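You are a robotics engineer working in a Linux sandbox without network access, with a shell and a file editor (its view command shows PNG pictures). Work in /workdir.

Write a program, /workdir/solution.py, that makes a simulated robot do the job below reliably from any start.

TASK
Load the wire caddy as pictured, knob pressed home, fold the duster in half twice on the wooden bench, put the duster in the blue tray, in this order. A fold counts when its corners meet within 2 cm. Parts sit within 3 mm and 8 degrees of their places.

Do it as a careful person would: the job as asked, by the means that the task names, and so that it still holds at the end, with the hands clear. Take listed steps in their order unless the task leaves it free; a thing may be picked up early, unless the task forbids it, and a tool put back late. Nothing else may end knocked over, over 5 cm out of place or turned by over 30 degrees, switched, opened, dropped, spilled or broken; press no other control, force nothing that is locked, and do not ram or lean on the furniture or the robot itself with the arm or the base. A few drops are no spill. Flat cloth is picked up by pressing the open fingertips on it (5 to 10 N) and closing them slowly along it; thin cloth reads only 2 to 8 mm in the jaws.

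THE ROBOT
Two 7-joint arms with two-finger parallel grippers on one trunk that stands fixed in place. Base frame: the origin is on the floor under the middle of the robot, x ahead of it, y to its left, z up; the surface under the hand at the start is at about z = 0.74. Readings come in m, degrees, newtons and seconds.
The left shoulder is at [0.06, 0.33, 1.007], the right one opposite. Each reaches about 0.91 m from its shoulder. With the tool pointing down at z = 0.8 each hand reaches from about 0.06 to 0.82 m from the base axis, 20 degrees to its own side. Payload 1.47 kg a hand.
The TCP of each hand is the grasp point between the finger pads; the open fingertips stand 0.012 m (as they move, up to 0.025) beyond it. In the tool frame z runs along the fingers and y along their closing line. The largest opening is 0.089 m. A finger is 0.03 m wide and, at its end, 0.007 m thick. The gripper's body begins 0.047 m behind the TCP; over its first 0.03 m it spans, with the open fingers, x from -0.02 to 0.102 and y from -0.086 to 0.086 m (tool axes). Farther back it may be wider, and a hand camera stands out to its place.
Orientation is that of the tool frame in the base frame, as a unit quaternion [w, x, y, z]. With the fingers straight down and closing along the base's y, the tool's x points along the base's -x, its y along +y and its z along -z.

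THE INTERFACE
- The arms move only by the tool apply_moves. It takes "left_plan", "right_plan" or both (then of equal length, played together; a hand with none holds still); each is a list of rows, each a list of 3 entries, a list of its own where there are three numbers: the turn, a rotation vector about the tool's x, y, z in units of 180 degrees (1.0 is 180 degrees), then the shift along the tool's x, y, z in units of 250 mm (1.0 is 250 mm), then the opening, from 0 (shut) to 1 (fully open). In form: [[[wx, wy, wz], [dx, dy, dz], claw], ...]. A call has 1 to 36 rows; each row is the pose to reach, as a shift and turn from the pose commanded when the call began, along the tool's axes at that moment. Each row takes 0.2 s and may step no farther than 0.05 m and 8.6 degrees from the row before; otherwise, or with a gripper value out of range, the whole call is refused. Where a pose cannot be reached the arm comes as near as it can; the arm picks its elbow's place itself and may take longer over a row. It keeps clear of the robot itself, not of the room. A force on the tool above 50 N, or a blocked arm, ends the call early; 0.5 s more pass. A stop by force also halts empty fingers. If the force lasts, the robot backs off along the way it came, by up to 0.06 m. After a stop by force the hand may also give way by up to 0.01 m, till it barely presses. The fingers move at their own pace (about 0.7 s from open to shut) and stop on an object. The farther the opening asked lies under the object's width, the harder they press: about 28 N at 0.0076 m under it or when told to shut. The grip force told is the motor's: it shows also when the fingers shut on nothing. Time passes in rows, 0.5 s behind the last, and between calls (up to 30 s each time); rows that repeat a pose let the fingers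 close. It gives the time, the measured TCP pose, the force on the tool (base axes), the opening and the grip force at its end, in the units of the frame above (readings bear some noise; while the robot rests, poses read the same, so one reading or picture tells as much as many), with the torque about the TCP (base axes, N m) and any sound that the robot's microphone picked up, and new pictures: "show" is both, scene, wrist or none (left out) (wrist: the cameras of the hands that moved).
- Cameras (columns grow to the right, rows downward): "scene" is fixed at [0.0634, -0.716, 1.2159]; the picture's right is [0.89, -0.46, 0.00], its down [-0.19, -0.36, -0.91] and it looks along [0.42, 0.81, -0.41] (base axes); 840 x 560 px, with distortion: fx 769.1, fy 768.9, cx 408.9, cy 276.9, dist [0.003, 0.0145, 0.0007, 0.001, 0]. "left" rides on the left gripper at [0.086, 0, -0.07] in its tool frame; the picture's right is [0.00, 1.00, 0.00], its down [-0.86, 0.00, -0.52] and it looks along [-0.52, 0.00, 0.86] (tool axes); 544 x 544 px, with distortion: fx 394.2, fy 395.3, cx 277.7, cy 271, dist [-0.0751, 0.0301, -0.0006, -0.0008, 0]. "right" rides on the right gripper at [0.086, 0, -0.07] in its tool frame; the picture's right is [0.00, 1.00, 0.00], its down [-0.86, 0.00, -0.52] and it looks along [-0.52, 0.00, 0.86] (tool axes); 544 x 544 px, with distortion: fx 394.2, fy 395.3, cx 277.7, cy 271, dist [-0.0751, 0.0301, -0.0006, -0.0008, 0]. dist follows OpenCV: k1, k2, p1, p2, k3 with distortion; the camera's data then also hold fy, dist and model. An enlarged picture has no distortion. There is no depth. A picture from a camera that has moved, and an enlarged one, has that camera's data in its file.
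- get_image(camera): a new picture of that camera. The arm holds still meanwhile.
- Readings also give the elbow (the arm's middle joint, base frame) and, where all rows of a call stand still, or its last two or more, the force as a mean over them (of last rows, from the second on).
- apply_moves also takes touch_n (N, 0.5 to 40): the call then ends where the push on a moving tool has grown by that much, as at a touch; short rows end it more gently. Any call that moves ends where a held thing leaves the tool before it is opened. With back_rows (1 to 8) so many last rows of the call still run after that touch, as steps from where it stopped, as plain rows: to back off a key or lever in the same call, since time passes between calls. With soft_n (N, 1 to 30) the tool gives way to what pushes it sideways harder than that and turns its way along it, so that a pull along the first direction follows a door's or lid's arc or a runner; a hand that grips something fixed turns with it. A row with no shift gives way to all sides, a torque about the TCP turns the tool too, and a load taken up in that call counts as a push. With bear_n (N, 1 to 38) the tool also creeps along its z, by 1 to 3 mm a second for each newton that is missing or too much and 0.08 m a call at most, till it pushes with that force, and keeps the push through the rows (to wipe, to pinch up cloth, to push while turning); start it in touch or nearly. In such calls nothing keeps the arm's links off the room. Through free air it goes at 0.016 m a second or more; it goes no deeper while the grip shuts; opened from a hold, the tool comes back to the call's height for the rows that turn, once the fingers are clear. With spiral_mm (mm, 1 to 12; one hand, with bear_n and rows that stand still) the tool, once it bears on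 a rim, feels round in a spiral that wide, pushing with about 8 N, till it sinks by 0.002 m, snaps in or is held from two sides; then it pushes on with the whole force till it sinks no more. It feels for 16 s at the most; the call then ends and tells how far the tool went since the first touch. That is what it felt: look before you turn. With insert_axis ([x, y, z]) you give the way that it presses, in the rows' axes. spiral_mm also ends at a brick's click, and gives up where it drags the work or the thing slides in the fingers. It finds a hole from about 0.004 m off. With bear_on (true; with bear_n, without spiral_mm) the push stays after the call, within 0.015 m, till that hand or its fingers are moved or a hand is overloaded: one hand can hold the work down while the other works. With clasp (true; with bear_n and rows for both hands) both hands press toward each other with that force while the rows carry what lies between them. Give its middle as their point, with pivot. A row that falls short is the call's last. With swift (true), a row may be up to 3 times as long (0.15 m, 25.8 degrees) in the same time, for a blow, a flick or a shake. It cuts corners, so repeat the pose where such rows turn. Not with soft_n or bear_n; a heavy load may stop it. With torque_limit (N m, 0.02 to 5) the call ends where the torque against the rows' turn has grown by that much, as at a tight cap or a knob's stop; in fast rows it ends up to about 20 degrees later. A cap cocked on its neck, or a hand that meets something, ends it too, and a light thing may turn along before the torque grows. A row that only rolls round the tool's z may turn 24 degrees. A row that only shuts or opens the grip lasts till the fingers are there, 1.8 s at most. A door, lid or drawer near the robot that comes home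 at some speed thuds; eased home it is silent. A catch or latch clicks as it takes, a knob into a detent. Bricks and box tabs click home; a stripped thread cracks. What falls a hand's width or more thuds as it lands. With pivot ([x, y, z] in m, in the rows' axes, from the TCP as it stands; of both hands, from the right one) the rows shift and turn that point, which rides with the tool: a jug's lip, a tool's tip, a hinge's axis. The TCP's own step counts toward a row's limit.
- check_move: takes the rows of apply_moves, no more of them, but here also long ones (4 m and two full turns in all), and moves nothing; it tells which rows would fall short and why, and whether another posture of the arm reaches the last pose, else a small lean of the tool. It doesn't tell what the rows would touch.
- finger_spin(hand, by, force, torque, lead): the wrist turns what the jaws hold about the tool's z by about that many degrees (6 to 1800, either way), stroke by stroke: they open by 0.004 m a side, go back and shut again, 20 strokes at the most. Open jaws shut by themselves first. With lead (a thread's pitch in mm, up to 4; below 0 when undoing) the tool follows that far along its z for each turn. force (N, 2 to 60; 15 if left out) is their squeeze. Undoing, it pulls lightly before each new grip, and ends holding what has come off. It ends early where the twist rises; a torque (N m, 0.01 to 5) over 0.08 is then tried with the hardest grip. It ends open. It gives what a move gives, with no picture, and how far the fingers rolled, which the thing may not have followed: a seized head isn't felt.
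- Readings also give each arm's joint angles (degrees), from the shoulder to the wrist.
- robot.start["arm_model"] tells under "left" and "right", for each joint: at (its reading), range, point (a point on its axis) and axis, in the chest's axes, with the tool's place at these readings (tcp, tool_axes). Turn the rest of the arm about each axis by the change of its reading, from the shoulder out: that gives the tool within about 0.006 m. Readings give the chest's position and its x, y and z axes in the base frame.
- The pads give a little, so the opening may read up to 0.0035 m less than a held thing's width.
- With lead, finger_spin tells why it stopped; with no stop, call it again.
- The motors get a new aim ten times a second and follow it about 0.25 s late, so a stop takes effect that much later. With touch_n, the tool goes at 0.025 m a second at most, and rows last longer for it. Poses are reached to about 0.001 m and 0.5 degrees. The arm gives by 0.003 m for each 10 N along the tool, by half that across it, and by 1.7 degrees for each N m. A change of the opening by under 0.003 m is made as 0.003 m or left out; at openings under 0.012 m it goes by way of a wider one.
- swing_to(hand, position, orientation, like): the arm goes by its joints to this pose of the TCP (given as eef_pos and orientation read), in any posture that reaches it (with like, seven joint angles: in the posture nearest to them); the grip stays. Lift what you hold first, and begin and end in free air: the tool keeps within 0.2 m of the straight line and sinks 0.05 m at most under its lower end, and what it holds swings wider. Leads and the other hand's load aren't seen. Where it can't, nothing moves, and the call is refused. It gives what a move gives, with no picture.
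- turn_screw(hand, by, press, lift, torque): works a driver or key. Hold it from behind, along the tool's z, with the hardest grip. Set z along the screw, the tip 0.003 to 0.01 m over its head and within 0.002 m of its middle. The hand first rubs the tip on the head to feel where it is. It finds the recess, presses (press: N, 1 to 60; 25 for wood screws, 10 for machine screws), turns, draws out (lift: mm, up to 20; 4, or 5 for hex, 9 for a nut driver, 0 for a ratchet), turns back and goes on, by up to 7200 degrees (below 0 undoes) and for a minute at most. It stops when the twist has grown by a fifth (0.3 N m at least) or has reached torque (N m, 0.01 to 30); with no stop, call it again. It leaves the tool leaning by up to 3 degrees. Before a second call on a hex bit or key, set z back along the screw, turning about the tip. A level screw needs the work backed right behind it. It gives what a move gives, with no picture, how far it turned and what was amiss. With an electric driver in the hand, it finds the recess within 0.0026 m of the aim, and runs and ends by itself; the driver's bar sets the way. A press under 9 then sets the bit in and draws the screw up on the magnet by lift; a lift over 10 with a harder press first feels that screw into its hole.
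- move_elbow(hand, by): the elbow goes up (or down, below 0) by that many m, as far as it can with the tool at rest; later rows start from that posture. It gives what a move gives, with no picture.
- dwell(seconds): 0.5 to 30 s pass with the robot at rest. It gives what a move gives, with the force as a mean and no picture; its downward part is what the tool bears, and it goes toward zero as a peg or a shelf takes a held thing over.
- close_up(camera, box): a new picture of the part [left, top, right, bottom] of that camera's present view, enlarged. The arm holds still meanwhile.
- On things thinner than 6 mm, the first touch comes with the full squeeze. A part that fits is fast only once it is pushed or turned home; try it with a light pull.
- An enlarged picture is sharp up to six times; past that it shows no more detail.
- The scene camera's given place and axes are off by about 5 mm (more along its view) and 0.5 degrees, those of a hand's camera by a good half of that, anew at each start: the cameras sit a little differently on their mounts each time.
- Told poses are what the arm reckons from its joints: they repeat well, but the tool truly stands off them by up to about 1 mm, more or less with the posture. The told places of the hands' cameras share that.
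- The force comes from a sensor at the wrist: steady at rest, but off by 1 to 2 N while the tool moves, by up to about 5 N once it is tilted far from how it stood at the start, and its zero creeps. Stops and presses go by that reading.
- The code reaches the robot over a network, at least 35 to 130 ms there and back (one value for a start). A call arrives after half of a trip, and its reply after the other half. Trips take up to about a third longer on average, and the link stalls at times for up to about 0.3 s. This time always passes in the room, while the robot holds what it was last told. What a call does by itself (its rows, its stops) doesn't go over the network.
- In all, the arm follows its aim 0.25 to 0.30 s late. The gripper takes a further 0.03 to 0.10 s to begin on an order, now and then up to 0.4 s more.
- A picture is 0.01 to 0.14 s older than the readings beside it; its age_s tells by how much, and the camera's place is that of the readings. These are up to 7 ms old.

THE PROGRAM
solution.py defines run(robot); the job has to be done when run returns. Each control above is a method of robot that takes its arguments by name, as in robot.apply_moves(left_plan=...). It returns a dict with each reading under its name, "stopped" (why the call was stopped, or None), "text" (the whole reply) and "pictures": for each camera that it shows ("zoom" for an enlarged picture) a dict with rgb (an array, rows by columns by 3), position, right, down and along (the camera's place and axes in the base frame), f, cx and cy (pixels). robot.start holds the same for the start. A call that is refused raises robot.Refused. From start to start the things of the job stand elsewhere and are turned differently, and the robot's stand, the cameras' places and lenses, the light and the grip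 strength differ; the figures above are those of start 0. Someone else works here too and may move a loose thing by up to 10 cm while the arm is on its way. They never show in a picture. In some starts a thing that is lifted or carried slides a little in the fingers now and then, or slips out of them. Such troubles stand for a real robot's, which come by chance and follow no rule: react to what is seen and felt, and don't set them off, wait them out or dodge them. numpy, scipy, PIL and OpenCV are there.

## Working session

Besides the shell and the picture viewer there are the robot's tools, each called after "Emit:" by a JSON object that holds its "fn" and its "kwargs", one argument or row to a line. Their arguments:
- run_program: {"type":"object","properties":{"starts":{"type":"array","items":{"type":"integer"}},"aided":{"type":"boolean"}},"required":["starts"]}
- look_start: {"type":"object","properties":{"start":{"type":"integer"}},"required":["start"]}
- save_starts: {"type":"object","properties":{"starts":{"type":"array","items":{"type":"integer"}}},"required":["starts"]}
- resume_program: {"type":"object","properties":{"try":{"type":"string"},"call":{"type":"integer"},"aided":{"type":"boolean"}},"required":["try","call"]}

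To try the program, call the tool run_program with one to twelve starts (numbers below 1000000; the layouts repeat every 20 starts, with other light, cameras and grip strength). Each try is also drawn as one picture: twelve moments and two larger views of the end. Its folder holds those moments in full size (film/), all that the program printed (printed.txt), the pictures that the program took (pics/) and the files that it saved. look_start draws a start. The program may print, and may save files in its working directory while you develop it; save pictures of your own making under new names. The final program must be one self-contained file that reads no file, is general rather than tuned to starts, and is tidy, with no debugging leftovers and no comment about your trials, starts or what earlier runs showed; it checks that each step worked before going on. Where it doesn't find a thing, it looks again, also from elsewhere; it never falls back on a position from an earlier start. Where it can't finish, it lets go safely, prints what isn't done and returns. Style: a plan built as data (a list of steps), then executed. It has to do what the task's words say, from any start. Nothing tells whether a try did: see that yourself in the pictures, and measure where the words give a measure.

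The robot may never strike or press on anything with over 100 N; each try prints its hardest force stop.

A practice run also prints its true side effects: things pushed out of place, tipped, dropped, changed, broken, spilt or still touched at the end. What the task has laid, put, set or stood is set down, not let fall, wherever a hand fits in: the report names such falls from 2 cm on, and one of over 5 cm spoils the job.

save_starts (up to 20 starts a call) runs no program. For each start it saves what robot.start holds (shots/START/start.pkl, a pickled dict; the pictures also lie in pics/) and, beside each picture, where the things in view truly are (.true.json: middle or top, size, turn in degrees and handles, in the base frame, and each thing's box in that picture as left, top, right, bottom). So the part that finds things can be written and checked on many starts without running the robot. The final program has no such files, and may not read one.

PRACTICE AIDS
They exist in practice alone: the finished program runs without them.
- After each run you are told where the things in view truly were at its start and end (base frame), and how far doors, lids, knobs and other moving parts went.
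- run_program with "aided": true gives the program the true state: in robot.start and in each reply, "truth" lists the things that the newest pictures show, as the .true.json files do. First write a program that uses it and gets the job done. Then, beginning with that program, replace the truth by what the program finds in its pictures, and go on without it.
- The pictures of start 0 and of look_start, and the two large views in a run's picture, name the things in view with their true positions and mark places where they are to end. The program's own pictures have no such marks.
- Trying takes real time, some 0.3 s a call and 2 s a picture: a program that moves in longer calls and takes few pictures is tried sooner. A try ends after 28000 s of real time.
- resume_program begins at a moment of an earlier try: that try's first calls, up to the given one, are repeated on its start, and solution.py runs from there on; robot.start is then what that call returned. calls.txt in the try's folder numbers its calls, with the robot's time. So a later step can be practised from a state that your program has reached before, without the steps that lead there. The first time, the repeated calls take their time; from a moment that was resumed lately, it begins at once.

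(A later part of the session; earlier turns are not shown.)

```bash
cd /workdir/dev; cat src/50_caddy.py
```

```text
# ---------------------------------------------------------------- loading the caddy

LOADER = "left"
TRAVEL_Z = 0.890
FINGER_ROOM = 0.014
HOVER = 0.055
PRESS_HOME = 34
STEEPEST = 65
ASKEW = 13
NEAR_SEAT = 0.009
UPRIGHT_REACH = 0.70
BENCH_LOOKOUTS = [(0.51, 0.37), (0.55, 0.15), (0.50, 0.58), (0.62, 0.37)]
PART_LOOKOUTS = [(-0.02, -0.17, -90), (-0.02, 0.17, -90), (0.08, 0.0, -180), (0.20, 0.12, -180), (0.0, -0.40, -180),
                 (0.0, 0.38, -90)]


def hand_boxes(width):
    """The fingers, the gripper's body and the wrist behind it, as boxes in the tool frame."""
    span = 0.042 + width / 2
    return finger_boxes(width) + [((-0.02, -span, -0.077), (0.102, span, -0.047)),
                                  ((-0.05, -0.075, -0.25), (0.115, 0.075, -0.077))]


class Loader:
    """Puts the parts on the caddy with one hand."""

    def __init__(self, rig):
        self.rig, self.jig = rig, None
        self.places, self.sightings = {}, {name: [] for name in PARTS}
        self.loaded, self.unsure = {}, False
        self.cloth = np.zeros((0, 3))

    # ---- looking

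    def look(self):
        return self.rig.look(LOADER, board=self.jig and self.jig.board)

    def look_from_above(self, xy, distance=0.42, yaw=-90):
        self.rig.opening[LOADER] = FULL_WIDTH
        self.rig.move(LOADER, *self.rig.way_over(LOADER, camera_over(point(xy, BOARD_Z), distance, yaw, 8), TRAVEL_Z))
        return self.look()

    def find_jig(self):
        for xy in BENCH_LOOKOUTS:
            view = self.look_from_above(xy, 0.48)
            caddy = find_caddy(view, xy)
            if caddy is not None:
                self.jig = Jig(caddy)
                self.survey()
                self.measure_caddy()
                return
        raise Setback("the caddy is not in sight")

    def post_axes(self):
        """The hand's axes at the posts: it closes across the caddy, its camera toward +y."""
        angle = heading(self.jig.caddy.axes[:, 0])
        return tool_axes(-90 + wrap(2 * (angle + 90)) / 2)

    def laden_shape(self, eye):
        """The edges of the caddy and of the parts that have been put on it."""
        return np.concatenate([caddy_shape(eye)] + [PARTS[name].shape(eye - at) + [at, 0 * at]
                                                    for name, at in self.loaded.items()])

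    def measure_caddy(self):
        """Fits the caddy from close by, in the posture in which the hand will load it."""
        self.rig.opening[LOADER] = FULL_WIDTH
        self.rig.travel(LOADER, Pose(self.jig.on_post(0, POST_TOPS[0] + 0.035), self.post_axes()), TRAVEL_Z)
        view, shape, caddy = self.rig.look(LOADER), self.laden_shape, self.jig.caddy
        for reach in (0.015, 0.004):
            seeds = [slide_onto_edges(view, shape, caddy * Pose(np.zeros(3), turn(Z * angle)), reach)[1]
                     .at_height(self.jig.caddy.at[2]) for angle in (-2, 0, 2)]
            caddy = max((fit_shape([view], shape, seed, [0.004, 0.004, 0.0015], LEVEL + [1.5]) for seed in seeds),
                        key=lambda pose: rate(view, shape, pose))
        if rate(view, shape, caddy) < (0.3 if self.loaded else 0.4):
            raise Setback("the caddy is not where it was seen")
        if not self.loaded or length((Jig(caddy).posts - self.jig.posts)[:, :2]).max() > 0.002:
            self.jig = Jig(caddy)
        self.unsure = False

    def seat(self, name, post, height):
        """Where the part's middle belongs; the caddy is measured anew if it may have been pushed."""
        if self.unsure:
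            self.measure_caddy()
        return self.jig.on_post(post, CADDY_DECK + height + PARTS[name].height / 2)

    def note(self, name, view, middle, half):
        """Looks for the part round a point, and notes its pose if the view shows it."""
        pose = PARTS[name].find(view, middle, half, self.jig, self.sightings[name][-2:])
        if pose is not None:
            self.places[name] = pose
            self.sightings[name].append((view, pose))
        return pose

    def survey(self):
        """Looks over the board, and notes where the loose parts and the duster are."""
        view = self.look_from_above(self.jig.board.at - X * 0.02)
        for name in PARTS:
            if name not in self.loaded:
                self.note(name, view, self.jig.board.at, 0.36)
        plan = Map(view, self.jig.board.at, 0.36, BENCH_Z + 0.012, 0.004)
        self.cloth = plan.points[cv2.morphologyEx(np.uint8(plan.of(painted(view, "duster")) > 0.5),
                                                  cv2.MORPH_OPEN, plan.disc(0.004)) > 0]
        for name, pose in self.places.items():
            self.cloth = self.cloth[length(self.cloth - pose.at) > 0.036 * (name == "yellow reel")]

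    def locate(self, name):
        """Where the part is, looking over the board and round it if that is not known."""
        if name not in self.places:
            self.survey()
        for x, y, yaw in PART_LOOKOUTS:
            if name not in self.places:
                middle = self.jig.board.at + [x, y, 0]
                self.note(name, self.look_from_above(middle, yaw=yaw), middle, 0.33)
        if name not in self.places:
            raise Setback(f"the {name} is not in sight")
        return self.places[name]

    # ---- choosing grips

    def fixtures(self, but=None):
        """Points on the rigid things that stand up from the bench, and on the space of the leaflet behind them."""
        back = self.jig.caddy.at[0] + 0.06
        leaflet = [[back + 0.36 * z, self.jig.caddy.at[1] - y, BENCH_Z + z]
                   for y in np.arange(0, 0.5, 0.02) for z in np.arange(0, 0.27, 0.02)]
        parts = [pose.out(PARTS[name].cloud) for name, pose in self.places.items() if name != but]
        return np.concatenate([self.jig.posts, self.jig.edge, leaflet] + parts)

    def obstacles(self, but):
        return np.concatenate([self.fixtures(but), self.cloth])

    def clearance(self, hand, width, obstacles):
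        """The least room round the hand, or how far it would go into something."""
        boxes = hand_boxes(width)
        near = hand.into(obstacles[length(obstacles - hand.at) < 0.26])
        room = min(box_distance(near, low, high).min(initial=1) for low, high in boxes)
        tip, gap = tip_reach(width - FINGER_ROOM), width / 2
        low_points = [[x, s * y, tip] for x in (-FINGER_HALF, 0, FINGER_HALF) for s in (1, -1)
                      for y in (gap - FINGER_ROOM / 2, gap + 0.009)]
        low_points = hand.out(np.concatenate([low_points] + [box_corners(*box) for box in boxes[4:]]))
        above = (low_points[:, 2] - self.jig.floor(low_points, 0.0015)).min()
        return room if above > 0.001 else min(room, above - 0.002)

    @staticmethod
    def low_grips(part, pose, yaws, slants):
        """Hand poses whose fingertips go just past the part's middle, each with a cost."""
        below = part.radius if 50 < pose.tilt < 150 else part.height / 2
        for yaw, slant, depth in product(yaws, slants, (0.55 * below, 0.3 * below)):
            axes = turn(Z * yaw) @ turn(Y * slant) @ DOWN
            for offset in (0.004, 0, 0.008, -0.004, -0.008):
                yield (Pose(pose.at + axes @ [offset, 0, depth - tip_reach(part.width)], axes),
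                       0.3 * abs(offset - 0.004) - 0.6 * depth + 0.004 * axes[2, 0])

    def grips(self, name, pose):
        """Hand poses that could take the part, each with a cost."""
        part, outward = PARTS[name], pose.at[:2] - SHOULDERS[LOADER]
        reach, yaw = tip_reach(part.width), heading(-pose.axes[:, 2]) if 50 < pose.tilt < 150 else None
        if length(outward) > UPRIGHT_REACH and name != "top bar":
            skew = 0 if yaw is None else square_to(yaw - heading(outward))
            yield from self.low_grips(part, pose, [heading(-outward) + skew], (25, 35, 45, 55))
            return
        if pose.tilt > 50:
            yaw = -90 if yaw is None else yaw
            yield from self.low_grips(part, pose, [yaw] if name == "knob" else [yaw, yaw + 180], (-15, 0))
            return
        lean = lean_of(pose.axes[:, 2]) * (pose.tilt > 5)
        yaws = heading(pose.axes[:, 0]) + np.array([0, 180]) if name == "top bar" else range(-90, -450, -15)
        stances = [(tool_axes(yaw, lean), 0) for yaw in yaws]
        if pose.tilt > 12:
            stances += [(tool_axes(heading(lean) + way + skew), 0.004 + 0.001 * (way < 0))
                        for way in (90, -90) for skew in (0, 8, -8)]
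        for axes, cost in stances:
            for lift in (0.0035, 0.006, 0.009):
                for offset in (0, 0.0035, -0.0035, 0.007, -0.007):
                    hand = Pose(pose.at + axes @ [offset, 0, part.height / 2 - lift - reach], axes)
                    yield hand, cost + 0.4 * abs(offset) + 0.6 * lift + abs(wrist_yaw(LOADER, hand) + 90) * 1e-5

    def best_grip(self, name, pose):
        obstacles, width = self.obstacles(name), PARTS[name].width + FINGER_ROOM
        grips = [(hand, cost + 0.05 * (not wrist_free(LOADER, hand))
                  + max(strain(LOADER, hand), strain(LOADER, along_fingers(hand, -HOVER))))
                 for hand, cost in self.grips(name, pose)]
        best, best_merit = None, -np.inf
        for hand, cost in sorted(grips, key=lambda grip: grip[1]):
            if 0.006 - cost > best_merit:
                room = self.clearance(hand, width, obstacles)
                merit = min(room, 0.006) + 3 * min(room, 0) - cost
                if merit > best_merit:
                    best, best_merit = hand, merit
        return best

    # ---- taking and putting down

    def take(self, name):
        """Grips the part and lifts it. Gives its pose in the tool frame."""
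        part, rig = PARTS[name], self.rig
        rig.opening[LOADER] = FULL_WIDTH
        grip = self.best_grip(name, self.locate(name))
        for _ in range(4):
            hover = along_fingers(grip, -HOVER)
            close = rig.is_at(LOADER, hover, 0.03)
            rig.travel(LOADER, hover, 0 if close else TRAVEL_Z)
            pose = self.note(name, self.look(), self.places.pop(name).at, 0.13)
            if pose is None:
                raise Setback(f"the {name} is no longer where it was")
            grip = self.best_grip(name, pose)
            if rig.is_at(LOADER, along_fingers(grip, -HOVER), 0.021):
                break
        rig.opening[LOADER] = part.width + FINGER_ROOM
        rig.move(LOADER, along_fingers(grip, -0.8 * HOVER), along_fingers(grip, -part.height - 0.008), step=0.015)
        rig.move(LOADER, grip, step=0.005, touch_n=5)
        del self.places[name]
        if not rig.is_at(LOADER, grip, 0.005):
            raise Setback(f"the fingers met something beside the {name}")
        rig.fingers({LOADER: [part.width + 0.006, part.width, part.width - 0.006] + [part.width - 0.011] * 2})
        if not self.holds(name):
            raise Setback(f"the fingers did not close on the {name}")
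        held, self.sightings[name] = rig.pose(LOADER).inverse() * pose, []
        rig.move(LOADER, rig.pose(LOADER).moved(Z * 0.015), rig.pose(LOADER).at_height(TRAVEL_Z), step=0.02)
        return Pose(held.at * [1, 0, 1], held.axes)

    def holds(self, name):
        return -0.0065 < self.rig.width(LOADER) - PARTS[name].width < 0.0025

    def keep_hold(self, name):
        if not self.holds(name):
            raise Setback(f"the {name} slipped out of the fingers")

    def measure_hold(self, name, held):
        """Where the part now sits between the fingers."""
        part = PARTS[name]
        self.keep_hold(name)
        view = self.rig.look(LOADER, holding=True)
        shifts, seeds = np.arange(-0.012, 0.0121, 0.001), [view.tool * held]
        for roll in part.rolls:
            guesses = [view.tool * Pose(held.at + [x, 0, z], turn(Y * (roll + angle)) @ held.axes)
                       for angle in (0, -7, 7, -15, 15) for x in shifts for z in shifts[::2]]
            seeds += sorted(guesses, key=lambda guess: -rate(view, part.shape, guess))[:4]
        poses = [fit_shape([view], part.shape, seed, [0.003, 0.0006, 0.003], [1.5, 5, 1.5], view.tool.axes,
                           (8, 6, 4, 3, 3)) for seed in seeds]
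        best = max(poses, key=lambda pose: rate(view, part.shape, pose))
        if not part.shows(view, best):
            raise Setback(f"the {name} does not show between the fingers")
        return view.tool.inverse() * best

    def hand_for(self, name, held, at, axes):
        """The hand pose, nearest to these axes, that brings the held part upright to a point."""
        axes = turn(-lean_of(axes @ held.axes[:, 2])) @ axes
        if name == "top bar":
            skew = heading(axes @ held.axes[:, 0]) - heading(self.jig.caddy.axes[:, 0])
            axes = turn(Z * -wrap(2 * skew) / 2) @ axes
        return Pose(at - axes @ held.at, axes)

    def let_go(self, width):
        self.rig.fingers({LOADER: [min(FULL_WIDTH, width + extra) for extra in (-0.002, 0.002, 0.006, FINGER_ROOM)]})
        hand = self.rig.pose(LOADER)
        clear = along_fingers(hand, -0.03)
        self.rig.move(LOADER, clear, clear.at_height(max(TRAVEL_Z, clear.at[2])), step=0.025)

    def set_down(self, name, held):
        """Stands the held part on a free piece of the board, as upright as the hand can."""
        part, rig, obstacles = PARTS[name], self.rig, self.obstacles(name)
        slant = np.degrees(np.arctan2(held.axes[0, 2], -held.axes[2, 2]))
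        slant = STEEPEST if abs(slant) > 50 else max(slant, -20)
        choices = []
        for spot in (self.jig.board.out([x, y, 0]) for x in np.arange(-0.09, 0.091, 0.03)
                     for y in np.arange(-0.01, 0.111, 0.03)):
            for yaw in (-90, -270, -135, -225, -180) if abs(slant) > 10 else (-90,):
                axes = turn(Z * yaw) @ turn(Y * slant) @ DOWN
                points = held.out(part.cloud) @ axes.T
                hand = Pose(point(spot - axes @ held.at, BOARD_Z - points[:, 2].min()), axes)
                free = length(obstacles[:, None, :2] - (hand.at + points)[::5, :2]).min()
                room = self.clearance(hand.moved(Z * 0.006), part.width + FINGER_ROOM, obstacles)
                choices.append((min(free, 0.035) + 3 * min(room, 0.015) - 0.05 * length(spot - self.jig.board.at), hand))
        choices = [hand for _, hand in sorted(choices, key=lambda choice: -choice[0])[:12]]
        hand = next((hand for hand in choices if rig.reaches(LOADER, *rig.way_over(LOADER, hand, TRAVEL_Z))), choices[0])
        rig.move(LOADER, *rig.way_over(LOADER, hand.moved(Z * 0.022), TRAVEL_Z))
        rig.move(LOADER, hand.moved(Z * -0.004), step=0.004, touch_n=3)
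        if self.holds(name):
            self.places[name] = Pose(point(rig.pose(LOADER).out(held.at), BOARD_Z + part.height / 2))
        self.let_go(part.width)

    # ---- threading on

    def lower_onto(self, name, held, seat, post_top, may_feel):
        """Slides the held part down its post. True if it has come to its seat, or for the knob onto the tip."""
        rig, part = self.rig, PARTS[name]
        goal = self.hand_for(name, held, seat, self.post_axes())
        rise = post_top + part.height / 2 - seat[2]
        rig.move(LOADER, goal.moved(Z * (rise + 0.006)), step=0.015)
        rig.sounds = ""
        for feel in (may_feel, False):
            self.keep_hold(name)
            rig.move(LOADER, rig.pose(LOADER).at_height(goal.at[2] - 0.002), step=0.005, touch_n=7)
            self.keep_hold(name)
            *astray, left = rig.pose(LOADER).at - goal.at
            if left < NEAR_SEAT and length(astray) < max(0.0055, (rise - left) / 3):
                return True
            if not feel or left < rise - 0.004:
                break
            self.unsure = True
            rig.fingers({LOADER: [rig.opening[LOADER]] * 2}, bear_n=9, spiral_mm=4)
        rig.move(LOADER, rig.pose(LOADER).at_height(goal.at[2] + rise + 0.015), step=0.01)
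        return False

    def put_on(self, name, held, post, seat):
        """Carries the held part to its post and leaves it there. False if it had to be set down again."""
        part = PARTS[name]
        post_top = self.jig.on_post(post, POST_TOPS[post])[2]
        over = point(seat, self.jig.on_post(0, POST_TOPS[0])[2] + 0.022 + part.height / 2)
        self.rig.travel(LOADER, self.hand_for(name, held, over, self.post_axes()), TRAVEL_Z)
        for may_feel in (False, True, True):
            held = self.measure_hold(name, held)
            if held.tilt < 180 - ASKEW:
                break
            if self.lower_onto(name, held, seat, post_top, may_feel):
                self.let_go(part.width)
                return True
        self.set_down(name, held)
        return False

    def rise_over(self, name, seat):
        """How high over its seat the hand's camera shows the part, which has to be on its post."""
        part = PARTS[name]
        self.rig.opening[LOADER] = FULL_WIDTH
        self.rig.travel(LOADER, Pose(point(seat, TRAVEL_Z), self.post_axes()), TRAVEL_Z)
        view = self.look()
        poses = [fit_shape([view], part.shape, Pose(seat + Z * rise, self.jig.caddy.axes), [0.001, 0.001, 0.002], [2, 2, 1])
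                 for rise in (0, 0.003, 0.006, 0.009)]
        best = max(poses, key=lambda pose: rate(view, part.shape, pose))
        if not part.shows(view, best) or length((best.at - seat)[:2]) > 0.0035:
            raise Setback(f"the {name} is not on its post")
        self.places[name] = best
        return best.at[2] - seat[2]

    def load(self, name, post, height):
        """Puts the part on a post, its underside at a height over the caddy's deck."""
        for _ in range(4):
            seat, held = self.seat(name, post, height), self.take(name)
            if held.tilt < 180 - ASKEW:
                self.set_down(name, held)
            elif self.put_on(name, held, post, seat):
                break
        seat = self.seat(name, post, height)
        if self.rise_over(name, seat) > (0.012 if name == "knob" else 0.0045):
            raise Setback(f"the {name} has not gone down to its seat")
        self.loaded[name] = self.jig.caddy.into(seat)

    def press_knob(self, post, height):
        """Presses the knob down onto the bar with the shut fingers, till it is heard to snap or seen to be home."""
        rig, seat = self.rig, self.seat("knob", post, height)
        home = Pose(seat + Z * (KNOB_HEIGHT / 2 + tip_reach(0)), self.post_axes())
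        rig.opening[LOADER] = 0
        rig.travel(LOADER, home.moved(Z * 0.02), TRAVEL_Z + 0.01)
        for depth in (0.016, 0.020):
            rig.move(LOADER, home.moved(Z * -depth), step=0.003, touch_n=PRESS_HOME)
            rig.move(LOADER, home.moved(Z * (0.02 + depth)), step=0.02)
            snapped = "snap" in rig.sounds or "click" in rig.sounds
            if snapped:
                break
        if self.rise_over("knob", seat) > (0.005 if snapped else 0.002):
            raise Setback("the knob is not home")

    def recover(self):
        """After a setback: puts down what the hand still holds and lifts the hand clear."""
        rig, self.unsure = self.rig, True
        if rig.width(LOADER) > rig.opening[LOADER] + 0.004:
            rig.move(LOADER, *rig.way_over(LOADER, Pose(point(self.jig.board.at, 0.83), self.post_axes()), TRAVEL_Z))
            rig.move(LOADER, rig.pose(LOADER).at_height(BOARD_Z + 0.024), step=0.005, touch_n=3)
        self.let_go(rig.width(LOADER))
```

```bash
cd /workdir/dev; cat src/10_geometry.py src/40_rig.py src/70_run.py
```

```text
"""Loads the wire caddy, folds the duster in half twice and lays it in the blue tray.

Everything is found with the two hand cameras. Lengths are in metres, angles in degrees.
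"""
from collections import Counter, namedtuple
from contextlib import suppress
from itertools import product

import cv2
import numpy as np
from scipy import ndimage
from scipy.spatial.transform import Rotation

BENCH_Z = 0.740
BOARD_Z = 0.751
BOARD_HALF = np.array([0.135, 0.150])
BOARD_FROM_CADDY = np.array([0.0, 0.105, 0.0])
CADDY_HALF = np.array([0.098, 0.032])
CADDY_DECK = 0.012
POST_PITCH = 0.066
POST_RADIUS = 0.004
POST_TOPS = {1: 0.0755, 0: 0.085, -1: 0.0755}
REEL_RADIUS, REEL_HEIGHT = 0.022, 0.024
KNOB_RADIUS, KNOB_HEIGHT = 0.010, 0.017
BAR_HALF = np.array([0.080, 0.011, 0.007])

SHOULDERS = {"left": np.array([0.06, 0.33]), "right": np.array([0.06, -0.33])}
FULL_WIDTH = 0.0888
FINGER_HALF = 0.014
CAMERA_AT = np.array([0.0864, 0.0, -0.0704])
CAMERA_AXES = np.array([[0, 1, 0], [-0.85594, 0, -0.51707], [-0.51707, 0, 0.85594]]).T
DOWN = np.diag([-1.0, 1.0, -1.0])
X, Y, Z = np.eye(3)


class Setback(Exception):
    """One attempt at a step did not work; the step may be tried again."""


class Undone(Setback):
    """What the step before should have left is not there; that step has to be done again."""


# ---------------------------------------------------------------- geometry

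class Pose:
    """A frame: its origin and its axes (as columns)."""

    def __init__(self, at, axes=np.eye(3)):
        self.at = np.array(at, float)
        self.axes = np.array(axes, float)

    def out(self, points):
        return np.asarray(points) @ self.axes.T + self.at

    def into(self, points):
        return (np.asarray(points) - self.at) @ self.axes

    def __mul__(self, inner):
        return Pose(self.out(inner.at), self.axes @ inner.axes)

    def inverse(self):
        return Pose(self.into(np.zeros(3)), self.axes.T)

    def moved(self, shift):
        return Pose(self.at + shift, self.axes)

    def at_height(self, z):
        return Pose([self.at[0], self.at[1], z], self.axes)

    @property
    def tilt(self):
        return np.degrees(np.arccos(np.clip(self.axes[2, 2], -1, 1)))


def turn(vector):
    """The rotation matrix of a rotation vector in degrees."""
    return Rotation.from_rotvec(np.radians(vector)).as_matrix()


def turn_vector(matrix):
    return np.degrees(Rotation.from_matrix(matrix).as_rotvec())


def unit(vector):
    return vector / (np.linalg.norm(vector, axis=-1, keepdims=True) + 1e-12)


def length(vector):
    return np.linalg.norm(vector, axis=-1)


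def wrap(angle):
    return (angle + 180) % 360 - 180


def square_to(angle):
    """The heading nearest to straight ahead among those square or parallel to this one."""
    return wrap(4 * angle) / 4


def heading(vector):
    return np.degrees(np.arctan2(vector[1], vector[0]))


def toward(angle):
    return np.array([np.cos(np.radians(angle)), np.sin(np.radians(angle)), 0.0])


def point(xy, z):
    return np.array([xy[0], xy[1], z])


def lean_of(axis):
    """The shortest rotation vector that takes the vertical into this axis."""
    if length(axis[:2]) < 1e-9:
        return X * (0 if axis[2] > 0 else 180)
    return unit(np.cross(Z, axis)) * np.degrees(np.arccos(np.clip(axis[2], -1, 1)))


def tool_axes(yaw, lean=np.zeros(3)):
    """Fingers down, the camera on the side opposite to the heading yaw, then leaned."""
    return turn(lean) @ turn(Z * yaw) @ DOWN


def yaw_and_lean(axes):
    lean = lean_of(-axes[:, 2])
    return heading(-(turn(-lean) @ axes)[:, 0]), lean


def tip_reach(width):
    """How far the fingertips stand beyond the TCP at this opening."""
    return np.interp(width, [0, 0.008, 0.022, 0.0448, 0.0668, 0.0888],
                     [0.0242, 0.025, 0.025, 0.0237, 0.0194, 0.0122])


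def box_corners(low, high):
    return np.array([[x, y, z] for x in (low[0], high[0]) for y in (low[1], high[1]) for z in (low[2], high[2])])


def box_distance(points, low, high):
    """Distance of points from a box, below zero inside it."""
    beyond = np.maximum(np.subtract(low, points), np.subtract(points, high))
    return length(np.maximum(beyond, 0)) + np.minimum(beyond.max(-1), 0)


def finger_boxes(width):
    """The fingers and their links, as boxes in the tool frame."""
    gap, tip = width / 2, tip_reach(width)
    boxes = []
    for y0, y1, half, z0, z1 in ((gap, gap + 0.011, FINGER_HALF, tip - 0.040, tip),
                                 (gap - 0.003, gap + 0.024, 0.017, tip - 0.075, tip - 0.038)):
        boxes += [((-half, y0, z0), (half, y1, z1)), ((-half, -y1, z0), (half, -y0, z1))]
    return boxes


# ---------------------------------------------------------------- the arms

ROW_STEP, ROW_TURN, CALL_ROWS = 0.045, 8.0, 36
SHOULDER_Z, ARM_LENGTH = 1.007, 0.648
POSTURES = {"left": [0, -20, 0, 118, 0, 82, 90], "right": [0, -20, 0, 118, 0, 82, 0]}
SHOULDER_RANGE = (-80, 45)
PARKED = {"left": Pose([0.33, 0.47, 1.02], tool_axes(-150)), "right": Pose([0.33, -0.47, 1.02], tool_axes(-190))}


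def wrist_yaw(side, pose):
    """The pose's yaw, counted so that the wrist's stop does not lie between any two yaws."""
    middle = heading(pose.at[:2] - SHOULDERS[side]) - 180
    return middle + wrap(yaw_and_lean(pose.axes)[0] - middle)


def wrist_free(side, pose, limit=152):
    return abs(wrist_yaw(side, pose) - heading(pose.at[:2] - SHOULDERS[side]) + 180) < limit


def along_fingers(pose, distance):
    return pose.moved(pose.axes[:, 2] * distance)


def wrist_span(side, pose):
    """From the shoulder to the wrist's middle, which stands off the tool's axis toward the shoulder."""
    shoulder = along_fingers(pose, -0.247).into(point(SHOULDERS[side], SHOULDER_Z))
    return np.hypot(shoulder[2], length(shoulder[:2]) - 0.076)


def strain(side, pose):
    """How far the wrist would lie too near to the shoulder or too far from it."""
    span = wrist_span(side, pose)
    return max(0.0, 0.135 - span, span - (ARM_LENGTH - 0.010))


def in_reach(side, pose):
    """The pose, drawn level toward the shoulder as far as the arm's length demands."""
    excess = max(0.0, wrist_span(side, pose) - (ARM_LENGTH - 0.005))
    return pose.moved(1.05 * excess * unit(point(SHOULDERS[side] - pose.at[:2], 0)))


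def between(side, start, end, share):
    leans = [yaw_and_lean(pose.axes)[1] for pose in (start, end)]
    yaws = [wrist_yaw(side, pose) for pose in (start, end)]
    return Pose(start.at + share * (end.at - start.at),
                tool_axes(yaws[0] + share * (yaws[1] - yaws[0]), leans[0] + share * (leans[1] - leans[0])))


def rows_needed(side, start, end, step):
    swept = np.hypot(wrist_yaw(side, end) - wrist_yaw(side, start),
                     length(yaw_and_lean(end.axes)[1] - yaw_and_lean(start.axes)[1]))
    count = max(1, int(np.ceil(max(length(end.at - start.at) / step, swept / ROW_TURN))))
    while True:
        axes = [between(side, start, end, k / count).axes for k in range(count + 1)]
        if all(length(turn_vector(a.T @ b)) < ROW_TURN + 0.3 for a, b in zip(axes, axes[1:])):
            return count
        count += 1


def camera_over(target, distance, yaw, slant=0.0):
    """The tool pose from which the hand's camera looks at the target, slanted from the vertical."""
    axes = turn(Z * yaw) @ turn(Y * (31.2 - slant)) @ DOWN
    return Pose(np.array(target) - axes @ (CAMERA_AXES[:, 2] * distance + CAMERA_AT), axes)


class Rig:
    """The two arms and their cameras, commanded by poses in the base frame."""

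    def __init__(self, robot):
        self.robot, self.state = robot, robot.start
        self.opening = {side: FULL_WIDTH for side in SHOULDERS}
        self.mounts, self.gains = {}, {}
        self.sounds = ""

    def pose(self, side):
        w, x, y, z = self.state[side + "_orientation"]
        return Pose(self.state[side + "_eef_pos"], Rotation.from_quat([x, y, z, w]).as_matrix())

    def width(self, side):
        return self.state[side + "_gripper_width"]

    def force(self, side):
        return np.array(self.state[side + "_ft_force"])

    def row(self, side, pose, opening):
        shift = self.pose(side).inverse() * pose
        return [(turn_vector(shift.axes) / 180).tolist(), (shift.at / 0.25).tolist(),
                float(np.clip(opening / FULL_WIDTH, 0, 1))]

    def apply(self, plans, options):
        self.state = self.robot.apply_moves(**plans, **options)
        self.sounds += str(self.state.get("heard", ""))

    def rows_through(self, ways, step):
        """Each hand's poses row by row, and for each row the number of the waypoint it leads to."""
        tracks, leads = {side: [self.pose(side)] for side in ways}, []
        for index, goals in enumerate(zip(*([in_reach(side, goal) for goal in way] for side, way in ways.items()))):
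            count = max(rows_needed(side, tracks[side][-1], goal, step) for side, goal in zip(ways, goals))
            for side, goal in zip(ways, goals):
                start = tracks[side][-1]
                tracks[side] += [between(side, start, goal, k / count) for k in range(1, count + 1)]
            leads += [index] * count
        return {side: track[1:] for side, track in tracks.items()}, leads

    def play(self, ways, step=ROW_STEP, **options):
        """Moves the hands together through their waypoints. True if nothing stopped them."""
        for _ in range(6):
            tracks, leads = self.rows_through(ways, step)
            plans = {side + "_plan": [self.row(side, pose, self.opening[side]) for pose in track[:CALL_ROWS]]
                     for side, track in tracks.items()}
            self.apply(plans, options)
            if self.state["stopped"] or len(leads) <= CALL_ROWS:
                break
            ways = {side: way[leads[CALL_ROWS]:] for side, way in ways.items()}
        return not self.state["stopped"]

    def move(self, side, *way, **options):
        return self.play({side: way}, **options)

    def is_at(self, side, goal, within=0.004):
        pose = self.pose(side)
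        return length(pose.at - goal.at) < within and length(turn_vector(pose.axes.T @ goal.axes)) < within * 750

    def way_over(self, side, goal, height):
        """Waypoints that go up to the height, across, and down to the goal."""
        here = self.pose(side)
        return ([here.at_height(height)] * bool(here.at[2] < height - 0.002)
                + [goal.at_height(height)] * bool(goal.at[2] < height - 0.002) + [goal])

    def rise(self, side, height):
        """Lifts a hand that is still low; where its arm would meet the trunk, it goes upright and outward first."""
        for _ in range(2):
            here = self.pose(side)
            if here.at[2] < height - 0.02:
                self.move(side, here.at_height(height))
            here = self.pose(side)
            if here.at[2] < height - 0.02:
                self.move(side, Pose(here.at + [0.02, 0, 0.04], tool_axes(yaw_and_lean(here.axes)[0])))

    def travel(self, side, goal, height, within=0.004):
        if length(in_reach(side, goal).at - goal.at) > within:
            raise Setback(f"{np.round(goal.at, 2)} is too far for the {side} hand")
        if not self.move(side, *self.way_over(side, goal, height)):
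            raise Setback(f"the {side} hand was stopped on its way ({self.state['stopped']})")
        if not self.is_at(side, goal, within):
            self.move(side, goal)
            if not self.is_at(side, goal, within):
                raise Setback(f"the {side} hand does not reach {np.round(goal.at, 2)}")

    def reaches(self, side, *way):
        track = self.rows_through({side: way}, 0.2)[0][side]
        rows = [self.row(side, pose, self.opening[side]) for pose in track[::-1][::1 + len(track) // CALL_ROWS][::-1]]
        return "fall short" not in self.robot.check_move(**{side + "_plan": rows})["text"]

    def swing(self, side, goal):
        """Brings the arm to the goal in its usual posture."""
        x, y, z, w = Rotation.from_matrix(goal.axes).as_quat().tolist()
        try:
            self.state = self.robot.swing_to(hand=side, position=goal.at.tolist(), orientation=[w, x, y, z],
                                             like=POSTURES[side])
        except self.robot.Refused:
            self.move(side, goal)

    def unwind(self, side):
        """Restores the arm's usual posture if its shoulder has wound up; the hand is in free air."""
        if not SHOULDER_RANGE[0] < self.state[side + "_joint angles"][0] < SHOULDER_RANGE[1]:
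            self.swing(side, self.pose(side))

    def fingers(self, openings, shifts=None, **options):
        """Runs the fingers through lists of openings, the hands still or shifted by as many vectors."""
        shifts = shifts or {side: np.zeros((len(widths), 3)) for side, widths in openings.items()}
        plans = {side + "_plan": [self.row(side, self.pose(side).moved(shift), width)
                                  for width, shift in zip(widths, shifts[side])] for side, widths in openings.items()}
        self.opening.update({side: widths[-1] for side, widths in openings.items()})
        self.apply(plans, options)

    def picture(self, side):
        """A new picture; it is taken again while the camera's exposure still burns out the colours."""
        for _ in range(3):
            picture = self.robot.get_image(camera=side)["pictures"][side]
            if ((picture["rgb"].max(2) > 252) & (picture["rgb"].min(2) < 170)).mean() < 0.07:
                break
        return picture

    def calibrate(self, side):
        """Learns the camera's mount and colour cast; the hand is open and looks at the bench."""
        picture = self.picture(side)
        self.mounts[side] = find_mount([picture, self.robot.start["pictures"][side]])
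        self.gains[side] = white_balance(picture["rgb"])

    def look(self, side, holding=False, board=None):
        picture = self.picture(side)
        told = np.array([picture["right"], picture["down"], picture["along"]]).T
        tool = Pose(self.pose(side).at, Rotation.from_matrix(told @ CAMERA_AXES.T).as_matrix())
        return View(picture, tool, self.mounts[side], None if holding else self.width(side), self.gains[side], board)


# ---------------------------------------------------------------- the plan

Step = namedtuple("Step", "title worker action arguments attempts")
RED_END, MIDDLE, PLAIN_END = 1, 0, -1

PLAN = [
    Step("find the caddy", "loader", "find_jig", (), 2),
    Step("red reel at the red end", "loader", "load", ("red reel", RED_END, 0.0), 6),
    Step("black reel in the middle", "loader", "load", ("black reel", MIDDLE, 0.0), 6),
    Step("blue reel at the plain end", "loader", "load", ("blue reel", PLAIN_END, 0.0), 6),
    Step("yellow reel on the red one", "loader", "load", ("yellow reel", RED_END, REEL_HEIGHT), 6),
    Step("green reel on the black one", "loader", "load", ("green reel", MIDDLE, REEL_HEIGHT), 6),
    Step("orange reel on the blue one", "loader", "load", ("orange reel", PLAIN_END, REEL_HEIGHT), 6),
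    Step("top bar over the posts", "loader", "load", ("top bar", MIDDLE, 2 * REEL_HEIGHT), 6),
    Step("knob on the middle post", "loader", "load", ("knob", MIDDLE, 2 * REEL_HEIGHT + Bar.height), 6),
    Step("knob pressed home", "loader", "press_knob", (MIDDLE, 2 * REEL_HEIGHT + Bar.height), 3),
    Step("duster spread flat", "folder", "spread", (), 6),
    Step("duster folded once", "folder", "fold_once", (), 9),
    Step("duster folded twice", "folder", "fold_twice", (), 7),
    Step("duster in the tray", "folder", "put_in_tray", (), 5),
    Step("duster seen folded in the tray, hands clear", "folder", "check_tray", (), 3),
]


def get_ready(rig):
    """Brings both arms into their usual postures, looking down, and calibrates their cameras."""
    for side, xy in (("right", (0.52, -0.33)), ("left", BENCH_LOOKOUTS[0])):
        rig.swing(side, camera_over(point(xy, BOARD_Z), 0.48, -90 if side == "left" else -180, 8))
        rig.calibrate(side)


def attempt(step, worker, refusal):
    """Tries a step once. Gives None if it has worked, or else what went wrong, with the hands free again."""
    try:
        getattr(worker, step.action)(*step.arguments)
        return None
    except (Setback, refusal) as setback:
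        with suppress(Setback, refusal):
            worker.recover()
        return setback


def run(robot):
    rig = Rig(robot)
    get_ready(rig)
    loader = Loader(rig)
    workers = {"loader": loader, "folder": Folder(rig, loader)}
    index, setbacks = 0, Counter()
    while index < len(PLAN):
        step = PLAN[index]
        setback = attempt(step, workers[step.worker], robot.Refused)
        if setback is None:
            index += 1
            continue
        setbacks[step] += 1
        index -= isinstance(setback, Undone)
        if setbacks[step] >= step.attempts:
            print(f"Stopped, because {setback}. Not done: " + "; ".join(rest.title for rest in PLAN[index:]) + ".")
            return
    print("The caddy is loaded, and the duster lies folded in the tray.")
```

```bash
cd /workdir/dev; cat x_far.py; cat hook.py; cat build.py; cat lg.py
```

```text
def _far(self):
    rig = self.rig
    rng = np.random.default_rng(int(abs(rig.robot.start['pictures']['left']['f']) * 1000))
    held = self.take('knob')
    y = self.jig.board.at[1] + rng.uniform(0.0, 0.09)
    r = rng.uniform(0.72, 0.84)
    at = np.array([0.06 + np.sqrt(r * r - (y - 0.33) ** 2), y, 0.768])
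    yaw = heading(at[:2] - SHOULDERS['left']) + 180 + rng.uniform(-30, 30)
    axes = turn(Z * yaw) @ turn(Y * rng.uniform(45, 58)) @ DOWN
    hand = Pose(at - axes @ held.at, axes)
    rig.move('left', *rig.way_over('left', hand, TRAVEL_Z))
    _log('FAR', at, r)
    self.let_go(0.02)
Loader.far = _far
PLAN[:] = [PLAN[0], PLAN[1], PLAN[2], PLAN[3], PLAN[4], PLAN[5], PLAN[6], PLAN[7], Step('far', 'loader', 'far', (), 3), PLAN[8], PLAN[9]]


# ======== DEV HOOK ========
import pickle as _pk, time as _tm, functools as _ft, traceback as _tb
_S = {'n': 0, 'rig': None, 'truth': None, 'views': [], 't0': _tm.time()}
def _log(*a):
    t = _S['rig'].state['time_s'] if _S['rig'] else 0
    open('log.txt', 'a').write('%6.1f ' % t + ' '.join(_fmt(x) for x in a) + '\n')
def _fmt(x):
    if isinstance(x, Pose):
        if x.axes[2, 2] < 0:
            y, l = yaw_and_lean(x.axes); return '<%.1f %.1f %.1f y%.0f l%.1f,%.1f>' % (*(x.at * 1000), y, l[0], l[1])
        l = lean_of(x.axes[:, 2]); return '(%.1f %.1f %.1f h%.1f l%.1f,%.1f)' % (*(x.at * 1000), heading(x.axes[:, 0]), l[0], l[1])
    if isinstance(x, View): return 'V%d' % x.n
    if isinstance(x, np.ndarray): return str(np.round(x, 4).tolist()) if x.size < 14 else 'arr%s' % (x.shape,)
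    if isinstance(x, (float, np.floating)): return '%.4g' % x
    if isinstance(x, (list, tuple)): return '[' + ' '.join(_fmt(y) for y in x[:8]) + ']'
    if isinstance(x, (Jig, Loader, Rig, Folder)): return ''
    if isinstance(x, Cloth): return 'Cloth %s size %s sides %s area %.4f cr %.3f' % (_fmt(x.frame), np.round(x.size * 1000), np.round(x.sides().ravel() * 1000), x.area, x.creased)
    if isinstance(x, (Drum, Bar)): return x.colour
    return str(x)
def _wrap(cls, name, args=True):
    f = getattr(cls, name) if cls else globals()[name]
    @_ft.wraps(f)
    def g(*a, **k):
        try: r = f(*a, **k)
        except Setback as e:
            if not getattr(e, 'seen', 0): _log('!!', name, 'SETBACK', e); e.seen = 1
            raise
        _log(name, *(a if args else [x for x in a[1:2] if not isinstance(x, Cloth)]), '->', r); return r
    setattr(cls, name, g) if cls else globals().__setitem__(name, g)
_init = Rig.__init__
def _i(self, robot): _init(self, _Proxy(robot)); _S['rig'] = self
Rig.__init__ = _i
class _Proxy:
    def __init__(self, robot): self._r = robot
    def __getattr__(self, k): return getattr(self._r, k)
    def get_image(self, camera):
        r = self._r.get_image(camera=camera); _S['n'] += 1; _S['truth'] = r.get('truth'); _S['pic'] = r['pictures'][camera]; return r
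_look = Rig.look
def _l(self, side, holding=False, board=None):
    v = _look(self, side, holding, board); v.n = _S['n']; m = self.mounts[side]
    _S['views'].append(dict(n=v.n, side=side, pic={k: x for k, x in _S['pic'].items() if k != 'rgb'}, tool=(v.tool.at, v.tool.axes), mount=(m.at, m.axes),
        width=None if holding else self.width(side), gain=self.gains[side], truth=_S['truth'], t=self.state['time_s']))
    _pk.dump(_S['views'], open('views.pkl', 'wb'))
    d = [t for t in _S['truth'] or [] if t['name'] == 'duster']
    if d and _S.get('cloth'): _log('  V%d' % v.n, side, 'TRUE', [[round(c * 1000) for c in p] for p in d[0]['own_corners']].__repr__(), d[0]['lies_open'], d[0]['top_z'])
    return v
Rig.look = _l
def _report(tag, self, sides, k):
    s = self.state
    _log('  ', tag, *[x for h in sides for x in (h[0], self.pose(h), 'F%s w%.1f' % (s[h + '_ft_force'], s[h + '_gripper_width'] * 1000), 'J%d,%d,%d' % tuple(s[h + '_joint angles'][:3]))], k or '',
         (s['stopped'] or '')[:90], *[key[:40] + ':' + str(s[key])[:110] for key in s if 'reach' in key or 'sound' in key or 'spiral' in key or 'heard' in key])
_play = Rig.play
def _p(self, ways, step=ROW_STEP, **k):
    r = _play(self, ways, step, **k); _report('mv', self, ways, k)
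    for h in ways:
        if r and not self.is_at(h, ways[h][-1], 0.003): _log('     OFF', h, ways[h][-1], self.state[h + '_joint angles'], self.state['text'][-200:] if 0 else '')
    return r
Rig.play = _p
_sw = Rig.swing
def _s(self, side, goal): _sw(self, side, goal); _report('SWING', self, [side], '')
Rig.swing = _s
_fing = Rig.fingers
def _f(self, o, *a, **k):
    _fing(self, o, *a, **k); _report('fg', self, o, k)
    if 'spiral_mm' in k: _log(self.state['text'][:400].replace('\n', ' | '))
Rig.fingers = _f
for _c, _n in ((Drum, 'find'), (Bar, 'find')):
    def _mk(f):
        def g(self, view, *a):
            r = f(self, view, *a); msg = ''
            if r is not None:
                T = [t for t in _S['truth'] or [] if t['name'] in ('wire reel', 'knob', 'top bar')]
                if T:
                    t = min(T, key=lambda t: length(r.at - t['centre'])); msg = 'err %s tilt %s' % (np.round((r.at - t['centre']) * 1000, 1), t['tilt'])
                msg += ' r%.2f' % rate(view, self.shape, r)
            _log('find', self, view, r, msg); return r
        return g
    setattr(_c, _n, _mk(getattr(_c, _n)))
for _n in ('best_grip', 'measure_hold', 'rise_over', 'lower_onto', 'take', 'set_down', 'load', 'press_knob', 'find_jig', 'put_on'): _wrap(Loader, _n, False)
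_wrap(None, 'find_caddy'); _wrap(None, 'find_mount', False); _wrap(Rig, 'reaches')
_mc = Loader.measure_caddy
def _m(self): _mc(self); _log('caddy', self.jig.caddy, [t['centre'] for t in _S['truth'] or [] if t['name'] == 'wire caddy'])
Loader.measure_caddy = _m
for _n in ('corner_grip', 'see', 'lay_out', 'shake_out', 'drag', 'trail', 'come_down', 'pinch', 'fold_over', 'fold_once', 'fold_twice', 'put_in_tray', 'spread', 'scoop', 'check_tray'):
    if _n != 'spot': _wrap(Folder, _n, False)
_wrap(None, 'find_tray', False); _wrap(Cloth, 'is_block', True); _wrap(Cloth, 'shows_in', False)
_es = Folder.edge_shift
def _e(*a): r = _es(*a); _log('edge_shift', a[1], r); return r
Folder.edge_shift = staticmethod(_e)
_co = attempt
def attempt(step, worker, refusal):
    _S['cloth'] = step.worker != 'loader'
    _log('=== STEP', step.title, 'real %.0f' % (_tm.time() - _S['t0']))
    r = _co(step, worker, refusal)
    if r: _log('!! FAILED', repr(r))
    return r
_run = run
def run(robot):
    try: _run(robot)
    except Exception:
        _log('!! CRASH', _tb.format_exc()); raise
    _log('=== END real %.0f' % (_tm.time() - _S['t0']))
_ho = Folder.holding
def _h(self, sides, least=PINCH_WIDTH):
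    side = list(sides)[0]
    if PEEK and self.rig.pose(side).at[2] > 0.95: self.rig.look(side)
    _ho(self, sides, least)
Folder.holding = _h
PEEK = 0
import glob,sys
src=''.join(open(f).read() for f in sorted(glob.glob('/workdir/dev/src/*.py'))).rstrip()+'\n'
open('/workdir/dev/sol.py','w').write(src)
if __name__=='__main__' and len(sys.argv)>1 and sys.argv[1] in('dev','final'):
    extra=''.join('\n'+a+'\n' for a in sys.argv[2:])
    open('/workdir/solution.py','w').write(src+(open('/workdir/dev/hook.py').read()+extra if sys.argv[1]=='dev' else ''))
import sys,glob,re
pat=sys.argv[2] if len(sys.argv)>2 else '.'
for d in sorted(glob.glob('/workdir/runs/'+sys.argv[1]+'*')):
    print('#####',d.split('/')[-1])
    try:
        for l in open(d+'/log.txt'):
            if re.search(pat,l): print(l.rstrip()[:230])
    except FileNotFoundError: print(open(d+'/printed.txt').read()[-1500:])
```

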